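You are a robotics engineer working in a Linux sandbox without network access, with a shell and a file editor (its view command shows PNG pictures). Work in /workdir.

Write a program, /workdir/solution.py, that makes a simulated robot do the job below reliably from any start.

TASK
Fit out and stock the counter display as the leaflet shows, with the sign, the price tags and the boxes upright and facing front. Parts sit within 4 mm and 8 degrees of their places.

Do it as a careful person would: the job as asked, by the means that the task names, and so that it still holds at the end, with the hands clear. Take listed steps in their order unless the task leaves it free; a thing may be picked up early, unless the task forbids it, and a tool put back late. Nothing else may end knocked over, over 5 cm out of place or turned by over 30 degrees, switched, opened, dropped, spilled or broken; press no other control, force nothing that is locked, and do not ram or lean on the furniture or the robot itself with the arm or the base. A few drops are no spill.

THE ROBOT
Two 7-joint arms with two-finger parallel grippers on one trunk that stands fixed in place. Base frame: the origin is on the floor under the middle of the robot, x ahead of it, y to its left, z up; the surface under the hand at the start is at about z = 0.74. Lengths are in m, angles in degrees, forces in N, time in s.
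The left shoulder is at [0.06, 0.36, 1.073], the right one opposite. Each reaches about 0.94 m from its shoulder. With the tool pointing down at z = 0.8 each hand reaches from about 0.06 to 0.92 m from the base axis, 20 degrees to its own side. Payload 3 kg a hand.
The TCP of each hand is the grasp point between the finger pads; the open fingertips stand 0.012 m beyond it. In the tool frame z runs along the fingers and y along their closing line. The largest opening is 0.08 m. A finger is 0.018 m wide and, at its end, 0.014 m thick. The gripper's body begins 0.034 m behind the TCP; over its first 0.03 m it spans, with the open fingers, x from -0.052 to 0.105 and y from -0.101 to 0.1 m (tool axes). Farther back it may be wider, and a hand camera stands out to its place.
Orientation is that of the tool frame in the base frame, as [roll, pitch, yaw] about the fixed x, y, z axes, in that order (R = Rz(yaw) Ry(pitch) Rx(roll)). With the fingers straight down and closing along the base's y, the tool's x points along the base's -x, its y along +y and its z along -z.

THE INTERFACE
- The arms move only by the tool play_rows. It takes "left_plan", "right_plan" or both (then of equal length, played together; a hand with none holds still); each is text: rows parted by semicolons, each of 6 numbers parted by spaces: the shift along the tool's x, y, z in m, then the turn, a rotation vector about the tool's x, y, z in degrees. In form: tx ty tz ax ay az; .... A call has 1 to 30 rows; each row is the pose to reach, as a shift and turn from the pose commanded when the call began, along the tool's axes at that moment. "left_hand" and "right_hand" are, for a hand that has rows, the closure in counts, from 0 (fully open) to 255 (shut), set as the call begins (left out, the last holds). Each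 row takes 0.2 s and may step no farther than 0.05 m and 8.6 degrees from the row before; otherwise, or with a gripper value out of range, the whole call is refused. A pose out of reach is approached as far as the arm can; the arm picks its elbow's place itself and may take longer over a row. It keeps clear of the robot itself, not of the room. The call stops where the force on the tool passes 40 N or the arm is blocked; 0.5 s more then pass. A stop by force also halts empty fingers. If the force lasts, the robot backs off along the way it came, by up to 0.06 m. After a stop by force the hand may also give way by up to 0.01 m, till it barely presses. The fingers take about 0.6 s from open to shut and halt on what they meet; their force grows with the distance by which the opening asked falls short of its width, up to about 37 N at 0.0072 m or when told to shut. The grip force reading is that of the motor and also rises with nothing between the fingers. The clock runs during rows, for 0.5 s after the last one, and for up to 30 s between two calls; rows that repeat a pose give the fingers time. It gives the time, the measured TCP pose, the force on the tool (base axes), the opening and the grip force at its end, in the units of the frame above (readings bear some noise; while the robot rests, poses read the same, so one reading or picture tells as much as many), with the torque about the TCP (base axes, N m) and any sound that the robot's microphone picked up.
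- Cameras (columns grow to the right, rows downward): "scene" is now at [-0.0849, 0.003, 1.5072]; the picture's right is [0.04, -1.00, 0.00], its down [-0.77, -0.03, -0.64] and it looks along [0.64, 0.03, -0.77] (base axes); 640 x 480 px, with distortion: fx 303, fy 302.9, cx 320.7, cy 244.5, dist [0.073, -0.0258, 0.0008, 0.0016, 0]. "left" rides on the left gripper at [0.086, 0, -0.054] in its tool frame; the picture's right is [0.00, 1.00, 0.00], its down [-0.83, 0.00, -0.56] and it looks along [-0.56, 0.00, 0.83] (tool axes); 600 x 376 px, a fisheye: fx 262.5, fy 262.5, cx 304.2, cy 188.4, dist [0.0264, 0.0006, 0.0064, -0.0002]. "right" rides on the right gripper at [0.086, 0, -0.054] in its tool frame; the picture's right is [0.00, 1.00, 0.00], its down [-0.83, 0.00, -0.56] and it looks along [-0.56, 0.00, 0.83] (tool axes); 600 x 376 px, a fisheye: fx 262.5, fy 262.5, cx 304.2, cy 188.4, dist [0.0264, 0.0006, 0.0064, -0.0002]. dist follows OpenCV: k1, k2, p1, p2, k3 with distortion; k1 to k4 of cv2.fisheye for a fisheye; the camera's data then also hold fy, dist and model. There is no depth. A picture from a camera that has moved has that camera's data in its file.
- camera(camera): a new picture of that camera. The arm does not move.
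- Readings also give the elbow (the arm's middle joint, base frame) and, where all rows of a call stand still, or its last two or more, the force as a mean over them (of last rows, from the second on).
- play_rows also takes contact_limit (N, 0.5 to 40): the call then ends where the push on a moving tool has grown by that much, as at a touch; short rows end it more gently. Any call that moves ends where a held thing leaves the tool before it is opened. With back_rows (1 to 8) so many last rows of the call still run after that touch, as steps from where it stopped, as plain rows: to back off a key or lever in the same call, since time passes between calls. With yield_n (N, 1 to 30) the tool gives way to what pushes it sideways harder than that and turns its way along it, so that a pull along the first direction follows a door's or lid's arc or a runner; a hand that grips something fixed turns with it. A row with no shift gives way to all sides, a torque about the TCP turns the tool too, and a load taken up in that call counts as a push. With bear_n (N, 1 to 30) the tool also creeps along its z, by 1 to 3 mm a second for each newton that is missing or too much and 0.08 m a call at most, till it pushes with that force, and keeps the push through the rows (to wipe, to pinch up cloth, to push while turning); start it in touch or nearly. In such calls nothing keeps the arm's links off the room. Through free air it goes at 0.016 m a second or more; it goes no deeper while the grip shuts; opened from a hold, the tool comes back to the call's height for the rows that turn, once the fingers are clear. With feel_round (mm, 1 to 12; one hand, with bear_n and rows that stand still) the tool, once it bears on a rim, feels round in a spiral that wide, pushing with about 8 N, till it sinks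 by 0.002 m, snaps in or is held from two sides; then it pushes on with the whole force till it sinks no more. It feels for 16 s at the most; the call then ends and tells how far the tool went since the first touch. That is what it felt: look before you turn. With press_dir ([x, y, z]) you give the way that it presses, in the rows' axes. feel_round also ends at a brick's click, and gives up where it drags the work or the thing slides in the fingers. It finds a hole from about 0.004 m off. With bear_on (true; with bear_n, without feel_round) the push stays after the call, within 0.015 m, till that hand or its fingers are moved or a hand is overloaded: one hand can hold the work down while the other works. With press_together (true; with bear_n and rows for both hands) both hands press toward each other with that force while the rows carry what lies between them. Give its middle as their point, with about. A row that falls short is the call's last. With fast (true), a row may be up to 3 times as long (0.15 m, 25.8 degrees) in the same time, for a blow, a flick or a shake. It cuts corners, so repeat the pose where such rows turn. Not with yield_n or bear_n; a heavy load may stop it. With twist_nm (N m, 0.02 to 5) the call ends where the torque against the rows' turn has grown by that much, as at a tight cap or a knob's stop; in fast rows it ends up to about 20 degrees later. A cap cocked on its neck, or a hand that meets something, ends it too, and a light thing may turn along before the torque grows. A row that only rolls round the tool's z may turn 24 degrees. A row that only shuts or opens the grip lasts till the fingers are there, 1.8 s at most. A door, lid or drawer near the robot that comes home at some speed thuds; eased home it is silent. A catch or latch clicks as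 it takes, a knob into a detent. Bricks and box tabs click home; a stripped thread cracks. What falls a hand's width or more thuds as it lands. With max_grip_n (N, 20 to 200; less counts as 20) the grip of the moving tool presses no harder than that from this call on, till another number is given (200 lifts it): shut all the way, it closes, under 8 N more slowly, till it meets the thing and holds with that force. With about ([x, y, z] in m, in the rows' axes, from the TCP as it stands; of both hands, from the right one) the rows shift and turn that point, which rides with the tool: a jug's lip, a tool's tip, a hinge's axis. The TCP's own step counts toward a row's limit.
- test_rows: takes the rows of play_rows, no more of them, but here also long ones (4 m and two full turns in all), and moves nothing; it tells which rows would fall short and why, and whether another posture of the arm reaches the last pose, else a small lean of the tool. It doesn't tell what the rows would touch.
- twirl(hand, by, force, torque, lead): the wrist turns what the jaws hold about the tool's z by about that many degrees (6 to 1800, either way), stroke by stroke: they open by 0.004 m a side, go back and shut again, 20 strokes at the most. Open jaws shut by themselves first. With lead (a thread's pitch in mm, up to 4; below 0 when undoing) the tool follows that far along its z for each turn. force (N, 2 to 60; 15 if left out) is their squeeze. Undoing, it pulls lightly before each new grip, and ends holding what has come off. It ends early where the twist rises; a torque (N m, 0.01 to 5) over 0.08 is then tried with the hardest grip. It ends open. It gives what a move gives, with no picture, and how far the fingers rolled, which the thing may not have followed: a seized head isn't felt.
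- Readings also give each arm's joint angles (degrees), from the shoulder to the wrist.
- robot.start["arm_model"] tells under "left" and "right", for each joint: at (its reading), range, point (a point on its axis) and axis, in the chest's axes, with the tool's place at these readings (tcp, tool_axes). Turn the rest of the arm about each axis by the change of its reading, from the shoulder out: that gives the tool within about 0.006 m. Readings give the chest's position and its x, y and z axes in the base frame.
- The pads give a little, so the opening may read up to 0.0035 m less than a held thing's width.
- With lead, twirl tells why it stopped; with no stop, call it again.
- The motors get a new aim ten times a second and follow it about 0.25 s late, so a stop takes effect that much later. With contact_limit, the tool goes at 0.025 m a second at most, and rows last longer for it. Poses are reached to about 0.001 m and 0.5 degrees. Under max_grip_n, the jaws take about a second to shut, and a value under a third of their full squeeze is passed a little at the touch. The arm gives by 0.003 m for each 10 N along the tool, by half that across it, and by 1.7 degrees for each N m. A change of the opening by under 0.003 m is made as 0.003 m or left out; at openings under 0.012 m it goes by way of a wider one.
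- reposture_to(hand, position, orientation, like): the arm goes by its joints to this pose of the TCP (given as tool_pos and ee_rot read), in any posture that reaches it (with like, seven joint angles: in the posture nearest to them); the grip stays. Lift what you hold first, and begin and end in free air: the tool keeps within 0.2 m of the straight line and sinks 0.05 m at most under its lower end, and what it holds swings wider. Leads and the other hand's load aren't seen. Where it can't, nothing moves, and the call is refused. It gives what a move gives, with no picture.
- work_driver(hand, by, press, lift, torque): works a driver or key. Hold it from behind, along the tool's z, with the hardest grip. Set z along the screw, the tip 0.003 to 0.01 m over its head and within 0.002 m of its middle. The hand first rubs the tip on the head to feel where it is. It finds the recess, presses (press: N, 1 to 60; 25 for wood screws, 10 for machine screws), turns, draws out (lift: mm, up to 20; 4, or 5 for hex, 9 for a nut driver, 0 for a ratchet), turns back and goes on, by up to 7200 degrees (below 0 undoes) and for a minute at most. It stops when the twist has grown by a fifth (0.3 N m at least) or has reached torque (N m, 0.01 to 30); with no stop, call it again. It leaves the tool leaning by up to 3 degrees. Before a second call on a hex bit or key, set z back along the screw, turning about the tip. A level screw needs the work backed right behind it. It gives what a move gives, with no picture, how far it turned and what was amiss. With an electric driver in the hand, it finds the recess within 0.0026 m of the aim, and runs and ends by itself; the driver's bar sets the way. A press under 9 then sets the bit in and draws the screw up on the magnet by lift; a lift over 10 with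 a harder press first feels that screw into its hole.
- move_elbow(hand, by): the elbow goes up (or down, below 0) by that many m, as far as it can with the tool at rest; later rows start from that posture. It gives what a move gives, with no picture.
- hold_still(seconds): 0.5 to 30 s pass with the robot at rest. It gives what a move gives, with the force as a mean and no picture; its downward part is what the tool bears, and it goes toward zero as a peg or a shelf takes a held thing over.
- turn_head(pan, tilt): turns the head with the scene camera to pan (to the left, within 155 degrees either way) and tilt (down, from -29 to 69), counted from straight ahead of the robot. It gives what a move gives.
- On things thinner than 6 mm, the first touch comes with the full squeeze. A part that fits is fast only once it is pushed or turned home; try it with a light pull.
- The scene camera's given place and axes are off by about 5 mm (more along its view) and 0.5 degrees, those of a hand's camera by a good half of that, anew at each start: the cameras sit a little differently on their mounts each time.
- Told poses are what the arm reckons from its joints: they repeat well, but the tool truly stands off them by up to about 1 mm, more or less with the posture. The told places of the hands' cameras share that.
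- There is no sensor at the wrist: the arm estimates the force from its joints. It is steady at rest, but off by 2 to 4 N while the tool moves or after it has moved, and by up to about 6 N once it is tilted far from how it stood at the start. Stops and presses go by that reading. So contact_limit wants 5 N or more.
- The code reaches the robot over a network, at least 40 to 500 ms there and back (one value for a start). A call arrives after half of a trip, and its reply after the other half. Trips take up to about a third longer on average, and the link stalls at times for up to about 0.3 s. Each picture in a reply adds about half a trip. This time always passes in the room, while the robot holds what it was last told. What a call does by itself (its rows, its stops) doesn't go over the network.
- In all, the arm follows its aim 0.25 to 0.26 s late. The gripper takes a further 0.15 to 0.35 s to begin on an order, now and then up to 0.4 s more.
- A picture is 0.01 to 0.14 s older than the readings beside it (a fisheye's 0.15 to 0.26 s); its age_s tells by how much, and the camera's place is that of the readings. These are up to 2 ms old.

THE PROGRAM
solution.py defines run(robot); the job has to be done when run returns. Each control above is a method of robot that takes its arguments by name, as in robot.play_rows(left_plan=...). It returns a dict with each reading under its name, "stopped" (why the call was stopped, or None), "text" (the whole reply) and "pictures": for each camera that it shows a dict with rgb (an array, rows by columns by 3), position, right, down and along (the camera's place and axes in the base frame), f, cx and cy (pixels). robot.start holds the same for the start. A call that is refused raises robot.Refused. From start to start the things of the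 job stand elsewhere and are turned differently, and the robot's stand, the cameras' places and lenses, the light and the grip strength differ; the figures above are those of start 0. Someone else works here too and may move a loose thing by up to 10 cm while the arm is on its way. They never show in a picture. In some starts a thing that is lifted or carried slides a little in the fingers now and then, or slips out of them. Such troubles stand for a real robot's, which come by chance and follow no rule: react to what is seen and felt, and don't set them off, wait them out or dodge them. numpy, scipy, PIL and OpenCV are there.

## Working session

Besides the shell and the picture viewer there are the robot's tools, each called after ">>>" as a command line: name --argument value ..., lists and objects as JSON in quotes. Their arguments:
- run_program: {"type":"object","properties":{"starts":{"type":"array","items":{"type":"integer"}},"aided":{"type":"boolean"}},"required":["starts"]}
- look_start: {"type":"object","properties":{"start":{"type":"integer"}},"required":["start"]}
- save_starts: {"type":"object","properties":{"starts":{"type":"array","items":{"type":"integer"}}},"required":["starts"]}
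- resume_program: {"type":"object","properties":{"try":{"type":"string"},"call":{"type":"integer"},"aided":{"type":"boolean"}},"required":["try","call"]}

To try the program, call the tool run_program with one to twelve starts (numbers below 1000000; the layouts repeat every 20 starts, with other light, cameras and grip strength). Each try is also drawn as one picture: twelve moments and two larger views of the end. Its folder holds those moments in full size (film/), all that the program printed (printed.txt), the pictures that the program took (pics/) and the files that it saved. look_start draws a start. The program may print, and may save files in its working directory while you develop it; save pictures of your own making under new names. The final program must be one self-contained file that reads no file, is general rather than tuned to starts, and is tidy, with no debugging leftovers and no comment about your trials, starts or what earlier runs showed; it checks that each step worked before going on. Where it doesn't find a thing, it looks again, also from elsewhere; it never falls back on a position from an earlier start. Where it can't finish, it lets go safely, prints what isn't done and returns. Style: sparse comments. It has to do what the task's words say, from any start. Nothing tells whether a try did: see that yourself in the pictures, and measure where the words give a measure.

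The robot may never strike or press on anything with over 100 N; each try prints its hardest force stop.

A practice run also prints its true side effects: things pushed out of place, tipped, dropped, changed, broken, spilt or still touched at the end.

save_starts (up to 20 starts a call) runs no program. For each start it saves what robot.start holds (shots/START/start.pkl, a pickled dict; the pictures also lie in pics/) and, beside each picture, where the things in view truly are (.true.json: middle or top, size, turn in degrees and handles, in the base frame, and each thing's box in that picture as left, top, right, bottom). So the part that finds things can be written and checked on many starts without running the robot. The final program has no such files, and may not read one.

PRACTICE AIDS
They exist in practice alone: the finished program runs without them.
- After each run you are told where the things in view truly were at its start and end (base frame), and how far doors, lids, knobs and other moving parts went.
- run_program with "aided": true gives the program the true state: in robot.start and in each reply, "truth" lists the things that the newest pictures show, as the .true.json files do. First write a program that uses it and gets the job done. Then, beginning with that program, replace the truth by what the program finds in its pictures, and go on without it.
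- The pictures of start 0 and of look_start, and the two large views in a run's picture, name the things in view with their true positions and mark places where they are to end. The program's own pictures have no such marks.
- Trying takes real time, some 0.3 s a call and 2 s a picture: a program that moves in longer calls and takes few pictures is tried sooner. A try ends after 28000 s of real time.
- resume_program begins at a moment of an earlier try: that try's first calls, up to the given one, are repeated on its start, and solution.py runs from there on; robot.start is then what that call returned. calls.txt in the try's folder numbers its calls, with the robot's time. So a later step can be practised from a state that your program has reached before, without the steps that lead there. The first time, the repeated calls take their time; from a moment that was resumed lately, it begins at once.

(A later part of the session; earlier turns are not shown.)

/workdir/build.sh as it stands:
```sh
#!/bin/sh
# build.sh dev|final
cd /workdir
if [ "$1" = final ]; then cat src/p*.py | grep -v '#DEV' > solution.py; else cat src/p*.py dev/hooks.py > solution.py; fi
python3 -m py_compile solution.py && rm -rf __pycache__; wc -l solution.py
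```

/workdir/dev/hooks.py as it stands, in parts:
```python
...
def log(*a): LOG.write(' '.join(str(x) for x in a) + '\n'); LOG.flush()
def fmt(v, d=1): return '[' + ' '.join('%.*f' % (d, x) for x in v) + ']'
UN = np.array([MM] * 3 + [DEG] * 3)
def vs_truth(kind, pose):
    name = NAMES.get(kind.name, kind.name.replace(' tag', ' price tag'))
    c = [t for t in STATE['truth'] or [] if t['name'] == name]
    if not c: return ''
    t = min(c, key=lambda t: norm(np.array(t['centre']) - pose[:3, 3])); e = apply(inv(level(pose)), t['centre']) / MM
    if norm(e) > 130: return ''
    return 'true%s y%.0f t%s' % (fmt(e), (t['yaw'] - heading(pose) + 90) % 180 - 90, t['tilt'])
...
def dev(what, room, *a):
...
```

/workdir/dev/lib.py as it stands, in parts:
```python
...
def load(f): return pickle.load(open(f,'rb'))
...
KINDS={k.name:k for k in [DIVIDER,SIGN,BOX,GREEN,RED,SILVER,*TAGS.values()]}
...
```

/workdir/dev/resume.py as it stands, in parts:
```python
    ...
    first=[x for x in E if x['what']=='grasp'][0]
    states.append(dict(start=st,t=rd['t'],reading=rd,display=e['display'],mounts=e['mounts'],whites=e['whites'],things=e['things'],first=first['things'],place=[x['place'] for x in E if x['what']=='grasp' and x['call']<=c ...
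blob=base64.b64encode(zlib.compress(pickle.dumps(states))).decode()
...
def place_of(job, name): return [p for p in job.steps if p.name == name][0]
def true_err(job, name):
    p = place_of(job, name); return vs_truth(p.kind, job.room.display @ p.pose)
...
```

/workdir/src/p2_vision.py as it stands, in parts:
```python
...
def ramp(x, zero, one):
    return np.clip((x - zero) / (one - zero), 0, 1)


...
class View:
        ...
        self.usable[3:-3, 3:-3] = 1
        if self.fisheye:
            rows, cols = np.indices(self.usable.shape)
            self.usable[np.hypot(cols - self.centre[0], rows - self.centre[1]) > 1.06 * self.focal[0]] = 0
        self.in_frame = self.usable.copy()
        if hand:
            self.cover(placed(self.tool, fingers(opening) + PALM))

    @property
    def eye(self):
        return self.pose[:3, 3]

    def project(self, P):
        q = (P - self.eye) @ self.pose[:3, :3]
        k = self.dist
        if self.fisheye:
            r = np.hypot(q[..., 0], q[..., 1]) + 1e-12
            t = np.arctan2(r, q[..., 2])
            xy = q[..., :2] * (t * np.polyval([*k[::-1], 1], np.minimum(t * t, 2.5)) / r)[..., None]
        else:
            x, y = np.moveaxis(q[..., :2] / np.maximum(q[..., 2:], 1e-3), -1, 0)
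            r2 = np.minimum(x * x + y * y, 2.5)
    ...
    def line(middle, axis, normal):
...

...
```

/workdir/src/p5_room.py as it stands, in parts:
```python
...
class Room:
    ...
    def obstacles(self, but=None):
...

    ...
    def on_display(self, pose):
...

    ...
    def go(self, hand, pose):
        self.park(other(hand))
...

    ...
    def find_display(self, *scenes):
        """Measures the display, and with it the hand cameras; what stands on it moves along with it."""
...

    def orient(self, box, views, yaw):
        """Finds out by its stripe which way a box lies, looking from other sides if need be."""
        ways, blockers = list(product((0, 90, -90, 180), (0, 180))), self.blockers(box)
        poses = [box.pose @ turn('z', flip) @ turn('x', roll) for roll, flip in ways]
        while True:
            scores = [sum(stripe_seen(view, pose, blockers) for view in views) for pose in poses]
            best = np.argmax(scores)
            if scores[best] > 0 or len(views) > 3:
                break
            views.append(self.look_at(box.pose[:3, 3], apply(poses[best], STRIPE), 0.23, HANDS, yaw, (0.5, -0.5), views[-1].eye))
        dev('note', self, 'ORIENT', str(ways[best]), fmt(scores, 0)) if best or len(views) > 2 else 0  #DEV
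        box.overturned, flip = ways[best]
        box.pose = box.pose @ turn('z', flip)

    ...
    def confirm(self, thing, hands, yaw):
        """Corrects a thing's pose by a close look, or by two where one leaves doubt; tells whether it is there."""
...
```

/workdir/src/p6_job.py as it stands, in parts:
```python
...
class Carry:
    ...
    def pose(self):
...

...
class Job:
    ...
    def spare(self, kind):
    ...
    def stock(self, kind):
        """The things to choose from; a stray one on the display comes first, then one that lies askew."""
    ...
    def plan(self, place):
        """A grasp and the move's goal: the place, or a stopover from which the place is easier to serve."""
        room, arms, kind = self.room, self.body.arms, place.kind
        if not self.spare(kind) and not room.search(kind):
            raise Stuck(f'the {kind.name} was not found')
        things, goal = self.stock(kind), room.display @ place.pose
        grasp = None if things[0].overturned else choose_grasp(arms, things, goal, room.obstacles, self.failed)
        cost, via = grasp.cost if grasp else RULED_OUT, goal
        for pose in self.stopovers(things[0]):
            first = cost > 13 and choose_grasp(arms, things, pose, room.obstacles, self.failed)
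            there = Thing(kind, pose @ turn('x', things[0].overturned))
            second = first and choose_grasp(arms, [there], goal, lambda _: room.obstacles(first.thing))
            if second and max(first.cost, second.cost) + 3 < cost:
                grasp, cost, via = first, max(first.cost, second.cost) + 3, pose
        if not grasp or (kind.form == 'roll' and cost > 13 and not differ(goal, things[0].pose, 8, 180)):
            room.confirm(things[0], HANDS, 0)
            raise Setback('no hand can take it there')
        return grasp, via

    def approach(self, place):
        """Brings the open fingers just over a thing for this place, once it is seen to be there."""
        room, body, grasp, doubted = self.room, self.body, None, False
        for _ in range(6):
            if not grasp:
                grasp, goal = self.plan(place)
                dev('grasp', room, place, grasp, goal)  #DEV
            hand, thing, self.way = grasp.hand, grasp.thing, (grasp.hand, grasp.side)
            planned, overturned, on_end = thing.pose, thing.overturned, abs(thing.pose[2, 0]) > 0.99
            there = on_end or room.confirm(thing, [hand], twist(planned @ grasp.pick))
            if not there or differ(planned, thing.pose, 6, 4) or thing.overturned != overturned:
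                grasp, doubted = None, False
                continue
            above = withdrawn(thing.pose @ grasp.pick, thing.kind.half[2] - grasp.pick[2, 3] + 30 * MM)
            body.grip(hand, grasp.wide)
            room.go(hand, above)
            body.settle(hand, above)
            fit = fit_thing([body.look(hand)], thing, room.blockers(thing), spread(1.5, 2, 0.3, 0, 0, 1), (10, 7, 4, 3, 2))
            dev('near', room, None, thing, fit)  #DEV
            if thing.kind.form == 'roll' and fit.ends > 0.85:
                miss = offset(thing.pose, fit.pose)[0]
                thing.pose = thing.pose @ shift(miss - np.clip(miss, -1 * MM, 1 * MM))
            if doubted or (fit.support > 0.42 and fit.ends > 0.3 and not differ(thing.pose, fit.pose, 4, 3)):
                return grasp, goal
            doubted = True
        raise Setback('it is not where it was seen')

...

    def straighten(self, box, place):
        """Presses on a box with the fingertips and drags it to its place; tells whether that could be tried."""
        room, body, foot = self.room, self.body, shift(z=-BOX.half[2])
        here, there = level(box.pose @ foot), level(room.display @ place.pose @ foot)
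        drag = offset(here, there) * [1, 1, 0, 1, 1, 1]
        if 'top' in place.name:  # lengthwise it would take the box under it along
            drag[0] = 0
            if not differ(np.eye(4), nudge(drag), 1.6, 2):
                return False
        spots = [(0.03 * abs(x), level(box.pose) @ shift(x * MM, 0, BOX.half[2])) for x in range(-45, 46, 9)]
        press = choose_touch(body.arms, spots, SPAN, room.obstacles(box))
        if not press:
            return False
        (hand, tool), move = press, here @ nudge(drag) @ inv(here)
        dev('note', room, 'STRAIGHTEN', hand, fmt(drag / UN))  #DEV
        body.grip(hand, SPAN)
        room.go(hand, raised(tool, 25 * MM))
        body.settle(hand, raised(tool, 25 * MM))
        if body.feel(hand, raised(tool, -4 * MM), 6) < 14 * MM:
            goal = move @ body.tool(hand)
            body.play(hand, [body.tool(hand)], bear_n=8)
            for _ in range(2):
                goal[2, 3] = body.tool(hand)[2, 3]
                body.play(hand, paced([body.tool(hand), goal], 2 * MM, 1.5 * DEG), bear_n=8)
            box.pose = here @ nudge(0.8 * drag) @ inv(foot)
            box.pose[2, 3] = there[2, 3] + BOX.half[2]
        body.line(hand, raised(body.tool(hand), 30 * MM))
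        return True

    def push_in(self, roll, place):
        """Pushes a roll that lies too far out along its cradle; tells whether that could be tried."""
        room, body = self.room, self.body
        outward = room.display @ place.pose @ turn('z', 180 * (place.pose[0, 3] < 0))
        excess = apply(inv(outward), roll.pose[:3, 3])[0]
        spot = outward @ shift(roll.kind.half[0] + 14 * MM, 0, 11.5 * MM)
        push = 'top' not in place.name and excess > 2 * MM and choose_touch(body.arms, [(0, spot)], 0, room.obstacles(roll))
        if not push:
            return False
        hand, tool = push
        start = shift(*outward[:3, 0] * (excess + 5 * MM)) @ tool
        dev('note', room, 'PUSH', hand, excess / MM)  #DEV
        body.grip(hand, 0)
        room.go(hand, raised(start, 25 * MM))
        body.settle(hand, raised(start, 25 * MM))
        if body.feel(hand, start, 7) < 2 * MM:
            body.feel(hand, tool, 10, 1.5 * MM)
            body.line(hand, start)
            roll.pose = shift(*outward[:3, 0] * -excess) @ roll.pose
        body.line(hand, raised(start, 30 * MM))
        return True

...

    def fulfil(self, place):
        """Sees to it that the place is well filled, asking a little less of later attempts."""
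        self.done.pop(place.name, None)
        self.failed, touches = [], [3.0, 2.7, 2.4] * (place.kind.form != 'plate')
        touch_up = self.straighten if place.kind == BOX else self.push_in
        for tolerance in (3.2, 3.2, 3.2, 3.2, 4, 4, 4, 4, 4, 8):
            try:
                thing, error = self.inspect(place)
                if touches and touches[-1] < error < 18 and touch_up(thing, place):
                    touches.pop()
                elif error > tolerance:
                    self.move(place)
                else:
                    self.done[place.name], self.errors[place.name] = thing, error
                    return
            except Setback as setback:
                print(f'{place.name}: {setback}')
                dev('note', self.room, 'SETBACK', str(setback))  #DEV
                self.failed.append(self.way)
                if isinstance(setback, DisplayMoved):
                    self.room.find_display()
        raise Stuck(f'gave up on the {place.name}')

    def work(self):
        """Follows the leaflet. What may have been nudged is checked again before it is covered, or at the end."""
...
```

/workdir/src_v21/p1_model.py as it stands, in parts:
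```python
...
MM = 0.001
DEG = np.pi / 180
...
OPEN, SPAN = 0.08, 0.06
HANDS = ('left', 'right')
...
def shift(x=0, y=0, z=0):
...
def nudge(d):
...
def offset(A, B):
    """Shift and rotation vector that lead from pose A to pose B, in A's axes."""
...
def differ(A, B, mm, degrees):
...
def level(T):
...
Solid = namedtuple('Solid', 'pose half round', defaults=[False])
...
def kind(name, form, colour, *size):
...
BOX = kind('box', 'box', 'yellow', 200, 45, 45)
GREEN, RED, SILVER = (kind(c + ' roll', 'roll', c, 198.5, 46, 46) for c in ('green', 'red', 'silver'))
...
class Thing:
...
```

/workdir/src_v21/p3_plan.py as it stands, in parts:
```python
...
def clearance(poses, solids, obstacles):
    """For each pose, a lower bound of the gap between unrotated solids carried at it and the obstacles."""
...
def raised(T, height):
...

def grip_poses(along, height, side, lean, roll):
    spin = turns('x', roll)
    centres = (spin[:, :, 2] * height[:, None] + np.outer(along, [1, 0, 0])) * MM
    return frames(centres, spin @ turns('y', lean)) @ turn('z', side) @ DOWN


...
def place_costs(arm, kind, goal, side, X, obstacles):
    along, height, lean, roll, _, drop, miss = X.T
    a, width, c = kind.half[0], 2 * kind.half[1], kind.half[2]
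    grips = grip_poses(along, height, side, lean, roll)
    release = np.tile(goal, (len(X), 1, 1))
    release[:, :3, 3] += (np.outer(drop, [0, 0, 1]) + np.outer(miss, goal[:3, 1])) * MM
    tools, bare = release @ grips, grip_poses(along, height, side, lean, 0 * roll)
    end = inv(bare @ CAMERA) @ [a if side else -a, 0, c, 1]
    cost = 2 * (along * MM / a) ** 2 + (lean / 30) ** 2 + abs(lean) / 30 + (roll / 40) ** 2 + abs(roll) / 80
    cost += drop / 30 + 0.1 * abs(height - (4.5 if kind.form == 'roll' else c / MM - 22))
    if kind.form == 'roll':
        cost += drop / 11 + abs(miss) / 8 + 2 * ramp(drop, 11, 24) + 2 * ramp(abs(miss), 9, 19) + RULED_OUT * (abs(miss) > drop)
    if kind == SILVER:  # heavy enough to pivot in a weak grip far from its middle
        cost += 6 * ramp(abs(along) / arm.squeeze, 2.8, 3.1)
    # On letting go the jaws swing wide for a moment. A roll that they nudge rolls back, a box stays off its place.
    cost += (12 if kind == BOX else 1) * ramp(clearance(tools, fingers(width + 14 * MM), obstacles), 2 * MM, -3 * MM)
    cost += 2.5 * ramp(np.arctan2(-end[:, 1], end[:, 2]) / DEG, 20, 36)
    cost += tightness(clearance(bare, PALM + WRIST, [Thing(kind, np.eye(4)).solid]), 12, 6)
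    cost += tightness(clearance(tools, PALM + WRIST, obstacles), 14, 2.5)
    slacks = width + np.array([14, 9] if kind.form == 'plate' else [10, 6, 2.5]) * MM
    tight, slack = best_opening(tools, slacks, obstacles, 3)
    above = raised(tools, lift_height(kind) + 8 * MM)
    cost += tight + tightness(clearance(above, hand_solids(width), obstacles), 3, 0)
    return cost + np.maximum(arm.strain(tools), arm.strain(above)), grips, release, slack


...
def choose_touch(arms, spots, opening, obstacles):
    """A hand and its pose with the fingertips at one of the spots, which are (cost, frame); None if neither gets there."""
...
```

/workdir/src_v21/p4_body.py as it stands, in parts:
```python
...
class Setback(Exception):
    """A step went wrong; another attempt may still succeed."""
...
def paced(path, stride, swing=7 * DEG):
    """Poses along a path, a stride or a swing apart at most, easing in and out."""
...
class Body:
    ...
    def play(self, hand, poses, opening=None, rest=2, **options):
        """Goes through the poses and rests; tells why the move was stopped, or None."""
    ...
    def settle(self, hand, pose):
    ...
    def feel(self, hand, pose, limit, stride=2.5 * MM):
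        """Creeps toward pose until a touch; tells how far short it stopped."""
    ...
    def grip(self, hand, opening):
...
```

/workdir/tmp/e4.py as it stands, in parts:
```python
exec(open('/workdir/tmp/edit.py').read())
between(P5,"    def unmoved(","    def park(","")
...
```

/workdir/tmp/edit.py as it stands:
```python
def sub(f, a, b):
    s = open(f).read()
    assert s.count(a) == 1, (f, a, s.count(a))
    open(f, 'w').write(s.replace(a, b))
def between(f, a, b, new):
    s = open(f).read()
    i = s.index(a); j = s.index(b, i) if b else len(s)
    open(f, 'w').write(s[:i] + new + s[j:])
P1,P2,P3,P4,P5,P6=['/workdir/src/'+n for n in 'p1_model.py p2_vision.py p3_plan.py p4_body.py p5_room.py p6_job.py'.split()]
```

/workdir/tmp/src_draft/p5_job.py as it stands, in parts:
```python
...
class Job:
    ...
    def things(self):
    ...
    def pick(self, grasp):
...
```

```bash
cd /workdir; cp -r src src_v22; python3 - <<'E'
exec(open('/workdir/tmp/edit.py').read())
sub(P3,"""    if kind == SILVER:  # heavy enough to pivot in a weak grip far from its middle
        cost += 6 * ramp(abs(along) / arm.squeeze, 2.8, 3.1)
""","""        cost += 20 * np.maximum(abs(along) / arm.squeeze - LEVERS[kind], 0)
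""")
sub(P3,"""def grip_poses(""","""# How far from its middle a roll may be held without swinging down, in mm for each newton of squeeze.
LEVERS = {SILVER: 2.75, GREEN: 3.5, RED: 3.7}


def grip_poses(""")
sub(P5,"""    def orient(self""","""    def review(self, things):
        \"\"\"Looks again at what lies loose round these things, as it may have been moved.\"\"\"
        near = [t for t in self.things if any(not differ(t.pose, thing.pose, 200, 180) for thing in things)]
        for thing in near:
            if thing in self.things and not thing.on_end and (thing in things or not self.on_display(thing.pose)):
                with suppress(Setback):
                    self.confirm(thing, HANDS, 0)

    def orient(self""")
sub(P1,"""    @property
    def toppled(self):""","""    @property
    def on_end(self):
        return abs(self.pose[2, 0]) > 0.99

    @property
    def toppled(self):""")
sub(P6,"""            planned, overturned, on_end = thing.pose, thing.overturned, abs(thing.pose[2, 0]) > 0.99
            there = on_end or room.confirm(""","""            planned, overturned = thing.pose, thing.overturned
            there = thing.on_end or room.confirm(""")
sub(P6,"""            room.confirm(things[0], HANDS, 0)
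            raise Setback('no hand""","""            raise Setback('no hand""")
sub(P6,"""                    self.room.find_display()
        raise""","""                    self.room.find_display()
                else:
                    self.room.review(self.stock(place.kind))
        raise""")
E
cat > tmp/t57.py <<'E'
exec(open('/workdir/dev/lib.py').read())
def job_at(run,pic,shot):
    E,R=load('/workdir/runs/'+run+'/ev.pkl'); e=[e for e in E if e['what']=='grasp' and e['pic']>=pic][0]
    st=load(f'/workdir/shots/{shot}/start.pkl')
    class Rb: start=st; Refused=KeyError
    job=Job(Rb); room=job.room; room.display=e['display']; room.things=[Thing(KINDS[k],p) for k,p in e['things']]
    first=[x for x in E if x['what']=='grasp'][0]
    job.emptied=[Thing(KINDS[k],p) for k,p in first['things'] if not any(norm(t.pose[:3,3]-p[:3,3])<0.01 for t in room.things)]
    for place in job.steps:
        if place.name==e['place']: break
        job.done[place.name]=min((t for t in room.things if t.kind==place.kind),key=lambda t:norm((t.pose-room.display@place.pose)[:3,3]))
    return job,place
def show(job,place):
    try: g,via=job.plan(place)
    except Setback as s: print(place.name,s); return
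    z=g.grip[:3,2]; zp=g.pick[:3,2]
    print('%s: %s c%.1f s%.0f cam%+d ln%.0f rl%.0f pickrl%.0f wide%.0f rel%s thing%s'%(place.name,g.hand[0],g.cost,g.grip[0,3]/MM,np.sign(g.grip[0,0]),np.arcsin(z[0])/DEG,np.arctan2(z[1],-z[2])/DEG,np.arctan2(zp[1],-zp[2])/DEG,g.wide/MM,(offset(job.room.display@place.pose,g.release)[:3]/MM).round(),g.thing.pose[:2,3].round(3)))
    return g,via
if __name__=='__main__' and len(sys.argv)==1:
    for run,pic,shot in (('047_start168',84,8),('047_start168',90,8),('047_start168',96,8),('047_start194',100,14),('029_start105',113,5),('047_start187',108,7)):
        job,place=job_at(run,pic,shot)
        for a in job.body.arms.values(): a.squeeze=19.3
        show(job,place)
    for gap in (11,5,0):
        job,place=job_at('047_start188',140,8); S=[t for t in job.room.things if t.kind==SILVER]
        job.room.things.remove(S[0]); S[2].pose=S[1].pose@shift(y=(46+gap)*MM); print(gap,end=' '); show(job,place)
E
python3 tmp/t57.py
```

```text
green roll, back: r c2.2 s-52 cam-1 ln2 rl11 pickrl0 wide72 rel[-225. -210.  -59.] thing[ 0.64 -0.39]
green roll, front: r c9.1 s-68 cam-1 ln-0 rl42 pickrl-0 wide72 rel[ -0. -12.  12.] thing[ 0.64 -0.3 ]
green roll, top: l c11.5 s-68 cam-1 ln7 rl30 pickrl-11 wide62 rel[-0. -0. 21.] thing[ 0.64 -0.3 ]
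green roll, top: r c7.7 s44 cam+1 ln-0 rl0 pickrl18 wide49 rel[0. 0. 0.] thing[ 0.75 -0.3 ]
silver roll, front: l c4.5 s-52 cam-1 ln-2 rl9 pickrl-4 wide72 rel[ 0. -5.  5.] thing[0.42 0.58]
green roll, top: l c10.2 s-63 cam-1 ln-1 rl29 pickrl4 wide72 rel[-0. -9. 14.] thing[0.63 0.03]
11 silver roll, back no hand can take it there
5 silver roll, back no hand can take it there
0 silver roll, back no hand can take it there
```

```bash
cd /workdir; python3 - <<'E'
exec(open('/workdir/tmp/edit.py').read())
src=open(P6).read()
a=src.index("    def straighten(self, box, place):"); b=src.index("    def push_in(self")
src=src[:a]+'''    def drag(self, thing, move, aside=0):
        """Presses on a thing with the fingertips and makes this move with them; tells whether that could be done."""
        room, body = self.room, self.body
        spots = [(0.03 * abs(x), level(thing.pose) @ shift(x * MM, aside, thing.kind.half[2])) for x in range(-45, 46, 9)]
        press = choose_touch(body.arms, spots, SPAN, room.obstacles(thing))
        if not press:
            return False
        hand, tool = press
        body.grip(hand, SPAN)
        room.go(hand, raised(tool, 25 * MM))
        body.settle(hand, raised(tool, 25 * MM))
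        down = body.feel(hand, raised(tool, -4 * MM), 6) < 14 * MM
        if down:
            goal = move @ body.tool(hand)
            body.play(hand, [body.tool(hand)], bear_n=8)
            for _ in range(2):
                goal[2, 3] = body.tool(hand)[2, 3]
                body.play(hand, paced([body.tool(hand), goal], 2 * MM, 1.5 * DEG), bear_n=8)
        body.line(hand, raised(body.tool(hand), 30 * MM))
        return down

    def make_room(self, kind):
        """Rolls or drags a loose thing away from a neighbour that leaves the fingers no room; tells whether it did."""
        room, core = self.room, [Solid(np.eye(4), np.array(kind.half) * [0.8, 1, 1])]
        loose = [t for t in self.spare(kind) if kind.form != 'plate' and not room.on_display(t.pose) and not t.on_end]
        row, options = [t.pose[:3, 3] for t in loose + self.emptied if t.kind == kind], []
        for thing, step in product(loose, (-12 * MM, 12 * MM)):
            poses = np.array([thing.pose, level(thing.pose) @ shift(y=step)])
            gap, new_gap = clearance(poses, core, [t.solid for t in room.things if t is not thing])
            if gap < 20 * MM and new_gap > gap + 6 * MM:
                options.append((norm(poses[1, :3, 3] - np.mean(row, 0)), thing, step, poses[1]))
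        if not options:
            return False
        _, thing, step, goal = min(options, key=lambda option: option[0])
        rolls = kind.form == 'roll'  # then it goes half as far as the fingertips
        dev('note', room, 'MAKEROOM', step / MM, vs_truth(kind, thing.pose))  #DEV
        if not self.drag(thing, shift(*goal[:3, 1] * step * (1 + rolls)), -step / 2 * rolls):
            return False
        thing.pose = goal
        return room.confirm(thing, HANDS, 0)

    def straighten(self, box, place):
        """Drags a box to its place; tells whether that could be done."""
        foot = shift(z=-BOX.half[2])
        here, there = level(box.pose @ foot), level(self.room.display @ place.pose @ foot)
        way = offset(here, there) * [1, 1, 0, 1, 1, 1]
        if 'top' in place.name:  # lengthwise it would take the box under it along
            way[0] = 0
        dev('note', self.room, 'STRAIGHTEN', fmt(way / UN))  #DEV
        if not differ(np.eye(4), nudge(way), 1.6, 2) or not self.drag(box, here @ nudge(way) @ inv(here)):
            return False
        box.pose = here @ nudge(0.8 * way) @ inv(foot)
        box.pose[2, 3] = there[2, 3] + BOX.half[2]
        return True

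'''+src[b:]
open(P6,'w').write(src)
sub(P6,"""                if isinstance(setback, DisplayMoved):
                    self.room.find_display()
                else:
                    self.room.review(self.stock(place.kind))
""","""                self.sort_out(place.kind, setback)
""")
sub(P6,"""    def fulfil(self, place):""",'''    def sort_out(self, kind, setback):
        """Finds out how things stand after a setback, and parts things that lie too close together."""
        if isinstance(setback, DisplayMoved):
            self.room.find_display()
        self.room.review(self.stock(kind))
        with suppress(Setback):
            for _ in range(3):
                if not self.make_room(kind):
                    break

    def fulfil(self, place):''')
E
cat > tmp/x5.py <<'E'
def test(job, s, spy):
    for name in ('silver roll, back', 'silver roll, front', 'red roll, top', 'silver roll, top'):
        job.fulfil(place_of(job, name)); log(true_err(job, name))
E
ls shots | tr '\n' ' '; grep -n 'camera' runs/047_start188/calls.txt | tail -28 | head -8
```

```text
0 1 10 100 103 105 11 110 117 12 120 123 13 133 137 14 140 15 16 17 18 19 2 3 4 5 6 7 8 9 659:659 1507.1 s camera
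662:662 1520.5 s camera
668:668 1529.1 s camera
674:674 1539.0 s camera
676:676 1542.1 s camera
679:679 1550.8 s camera
690:690 1572.2 s camera
697:697 1614.8 s camera
```

>>> save_starts --starts '[188,207,168]'

```text
shots/188: start.pkl, pics/000_scene.true.json, pics/000_right.true.json, pics/000_left.true.json
shots/207: start.pkl, pics/000_scene.true.json, pics/000_right.true.json, pics/000_left.true.json
shots/168: start.pkl, pics/000_scene.true.json, pics/000_right.true.json, pics/000_left.true.json
```

```bash
cd /workdir; sed -i "s/place=\[x\['place'\] for x in E if x\['what'\]=='grasp' and x\['call'\]<=call\]\[-1\]/place=[x['place'] for x in E if x['what']=='grasp' and x['call']<=call][-1]/" dev/resume.py; python3 dev/resume.py tmp/x5.py 047_start188:690
```

```text
1971 solution.py
```

>>> resume_program --try "047_start188" --call 690 --aided true

```text
start 188: the program ran to its end; ended at 1966 s after 180 calls; force stops 0; side effects: none; picture: runs/049_start188/film.png
truly, at the start (base frame, m): counter display middle [0.723, 0.112, 0.797], turned -8.0 degrees; white price tag middle [0.355, 0.069, 0.779], turned -91.0 degrees; red price tag middle [0.358, 0.289, 0.779], turned -91.0 degrees; yellow price tag middle [0.353, -0.041, 0.779], turned -91.0 degrees; green price tag middle [0.356, 0.179, 0.779], turned -91.0 degrees; shelf divider middle [0.416, 0.298, 0.784], turned -91.0 degrees; shelf divider middle [0.411, -0.052, 0.784], turned -91.0 degrees; header sign middle [0.414, 0.123, 0.825], turned -91.0 degrees; mini cling film roll middle [0.43, 0.453, 0.767], turned 4.0 degrees; mini cling film roll middle [0.426, 0.54, 0.767], turned 0.0 degrees; mini cling film roll middle [0.422, 0.628, 0.767], turned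 3.0 degrees; mini cling film box middle [0.655, 0.442, 0.766], turned 3.0 degrees; mini cling film box middle [0.652, 0.517, 0.766], turned 1.0 degrees; mini cling film box middle [0.649, 0.592, 0.766], turned 3.0 degrees; mini cling film box middle [0.645, 0.667, 0.766], turned 1.0 degrees; snack bag roll middle [0.416, -0.204, 0.767], turned -180.0 degrees
truly, at the end (base frame, m): counter display middle [0.723, 0.112, 0.797], turned -8.0 degrees; white price tag middle [0.592, -0.017, 0.777], turned -8.0 degrees; red price tag middle [0.815, -0.048, 0.777], turned -8.0 degrees; yellow price tag middle [0.612, 0.129, 0.838], turned -8.0 degrees; green price tag middle [0.836, 0.098, 0.838], turned -8.0 degrees; shelf divider middle [0.734, 0.186, 0.859], turned -98.0 degrees; shelf divider middle [0.713, 0.04, 0.798], turned -98.0 degrees; header sign middle [0.744, 0.257, 0.9], turned -8.0 degrees; mini cling film roll middle [0.601, 0.055, 0.82], turned -8.0 degrees; mini cling film roll middle [0.598, 0.023, 0.787], turned -8.0 degrees; mini cling film roll middle [0.608, 0.086, 0.787], turned 172.0 degrees; mini cling film box middle [0.626, 0.232, 0.847], turned -8.0 degrees; mini cling film box middle [0.627, 0.233, 0.892], turned -8.0 degrees; mini cling film box middle [0.618, 0.171, 0.892], turned -8.0 degrees; mini cling film box middle [0.618, 0.172, 0.847], turned -8.0 degrees; snack bag roll middle [0.826, 0.023, 0.821], turned -8.0 degrees
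silver roll, back: the fingers met something
```

```bash
cd /workdir; grep -v '^   #' runs/049_start188/log.txt | cut -c1-150 | head -50
```

```text
silver roll, back: l c6.3 s-69 cam-1 ln3 rl34 rel[-9 11] t=1572
  pre p1 #7 sup0.93 [-0.8 1.0 -0.0 -0.0 -0.1 0.1] e0.73 true[0.6 -0.5 0.2] y-1 t75
  near p2 #13 sup0.98 [-0.8 -0.3 0.1 -0.0 0.0 -0.0] e0.95 true[1.5 -0.2 0.1] y-1 t75
  note p2 #15 SETBACK the fingers met something
  pre p3 #19 sup0.36 [-0.2 -1.0 -0.0 0.0 0.0 2.8] e0.44 true[-0.6 13.3 0.2] y-0 t110
  again p4 #21 sup0.97 [-1.0 12.6 0.5 0.0 0.0 2.8] e1.00 true[-0.6 -0.4 -0.3] y-0 t110
  pre p5 #23 sup0.97 [0.8 -0.2 0.0 -0.0 0.0 0.1] e0.97 true[-0.2 -0.3 0.2] y-1 t75
  pre p6 #25 sup0.19 [-1.1 -2.1 -0.0 -0.0 0.0 0.7] e0.22 true[-0.8 -29.6 0.2] y-1 t31
  again p7 #27 sup0.26 [-0.2 4.5 0.1 -0.0 -0.0 -0.0] e0.17 true[-1.2 -36.3 0.1] y-0 t31
  note p8 #29 scan silver roll [0.43 0.54 0.77]
  note p8 #29 MAKEROOM 12.0 true[0.1 -1.1 0.2] y0 t31
  pre p9 #42 sup0.94 [0.1 0.0 0.0 -0.0 -0.1 0.2] e1.00 true[-0.0 -0.1 0.1] y0 t0
  note p9 #42 MAKEROOM 12.0 true[-0.0 -0.1 0.1] y0 t0
  pre p10 #55 sup0.86 [-0.1 -0.2 0.0 0.0 -0.0 -0.1] e1.00 true[0.1 0.1 0.1] y0 t30
silver roll, back: l c8.1 s70 cam+1 ln7 rl31 rel[-9 11] t=1689
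  pre p11 #57 sup0.97 [0.1 -0.4 0.0 -0.0 -0.0 0.0] e1.00 true[-0.6 0.0 -0.4] y-0 t110
  near p12 #63 sup0.97 [0.1 0.6 -0.0 -0.0 0.0 0.1] e0.95 true[-0.7 -0.6 -0.3] y-1 t110
  gripped p13 #67 op45.6 F[1.0 0.1 0.3] true[-0.7 -0.1 -0.4] y1 t111 d[-0.0 0.0 0.0 0.0 0.0 -0.0]
  slide p14 #69 m0.99 [0.0 0.0 0.0]
  watch p14 #69 op45.6 F[1.8 2.3 -2.5] true[-0.8 -0.2 -1.0] y1 t111 d[-0.0 0.0 0.0 0.0 0.0 -0.0]
  slide p15 #72 m0.88 [-0.0 0.0 0.1]
  watch p15 #72 op45.6 F[-0.2 1.2 -1.3] true[-0.1 0.8 -1.0] y-0 t142 d[-0.0 0.0 0.0 0.0 0.0 -0.0]
  sight p15 #72 sup0.48/168 [0.9 -0.1 -0.6 -0.2]
  down p15 #76 short1.4 F[4.8 3.5 2.6]  q[23 49 12 86 -48 62 -129]
  post p16 #83 sup0.97 [1.0 2.0 0.0 -0.0 -0.0 -0.0] e0.92 true[1.0 -1.5 0.3] y-0 t106
  note p16 #83 off [0.9 1.9 0.0 0.0 -0.0 0.0] true[1.9 0.5 0.3] y-0 t106
true[1.9 0.5 0.3] y-0 t106
silver roll, front: l c3.6 s-52 cam-1 ln-0 rl13 rel[-5 5] t=1763
  pre p17 #86 sup0.88 [-0.0 -0.0 0.0 -0.0 -0.1 -0.0] e1.00 true[0.1 0.1 0.0] y0 t30
  near p18 #92 sup0.84 [0.2 0.2 -0.0 0.0 0.0 0.0] e0.91 true[-0.1 -0.1 0.1] y0 t30
  gripped p19 #98 op45.6 F[0.9 1.5 -0.4] true[0.2 0.0 0.1] y0 t30 d[-0.0 -0.0 -0.0 0.0 0.0 0.0]
  slide p20 #100 m0.97 [0.0 0.0 0.0]
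  watch p20 #100 op45.6 F[0.7 2.1 -1.7] true[-0.3 -0.8 0.4] y0 t30 d[-0.0 -0.0 -0.0 0.0 0.0 0.0]
  slide p21 #103 m0.88 [-0.3 -1.3 1.9]
  watch p21 #103 op45.6 F[-0.5 1.0 -1.9] true[0.2 0.2 -1.5] y1 t14 d[0.1 -0.0 -0.4 0.0 1.9 -0.1]
  sight p21 #103 sup0.61/431 [0.9 0.3 -0.1 0.0]
  down p21 #107 short1.1 F[-0.2 3.2 2.9]  q[29 34 8 113 -26 40 49]
  post p22 #112 sup0.66 [0.7 0.6 0.1 0.0 -0.5 -0.2] e1.00 true[-0.2 -0.9 0.2] y0 t30
  note p22 #112 off [0.6 0.6 0.1 0.0 -0.5 -0.2] true[0.4 -0.3 0.3] y-0 t30
true[0.4 -0.3 0.3] y-0 t30
red roll, top: r c2.8 s-48 cam-1 ln8 rl10 rel[-1 5] t=1824
  pre p23 #117 sup0.88 [0.6 0.6 -0.1 0.0 0.1 -0.0] e1.00 true[1.7 -0.5 0.2] y-1 t75
  near p24 #123 sup0.89 [-0.3 -0.4 -0.1 0.0 0.0 0.0] e0.87 true[2.0 -0.1 0.3] y-1 t75
  gripped p25 #129 op41.8 F[-0.6 -0.1 1.7] true[0.8 0.1 0.3] y0 t75 d[0.0 0.0 0.0 0.0 -0.0 -0.0]
  slide p26 #131 m0.95 [0.0 0.0 0.0]
  watch p26 #131 op41.8 F[2.0 -1.3 -2.2] true[1.0 -0.3 0.4] y0 t75 d[0.0 0.0 0.0 0.0 -0.0 -0.0]
  slide p27 #134 m0.82 [0.0 0.0 -0.1]
  watch p27 #134 op41.8 F[-1.0 -0.3 1.0] true[-0.5 -0.0 0.9] y-0 t66 d[0.0 0.0 0.0 0.0 -0.0 -0.0]
  sight p27 #134 sup0.48/148 [1.7 -0.7 -0.5 0.0]
  down p27 #138 short0.5 F[0.8 0.1 0.5]  q[45 67 -31 57 40 52 20]
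```

```bash
cd /workdir && ./build.sh dev && cp -r src src_v23 && wc -l src/*.py solution.py && ls runs | tail -5
```

```text
1971 solution.py
   235 src/p1_model.py
   528 src/p2_vision.py
   264 src/p3_plan.py
   153 src/p4_body.py
   258 src/p5_room.py
   451 src/p6_job.py
  1971 solution.py
  3860 total
047_start199
047_start200
047_start207
047_start208
049_start188
```

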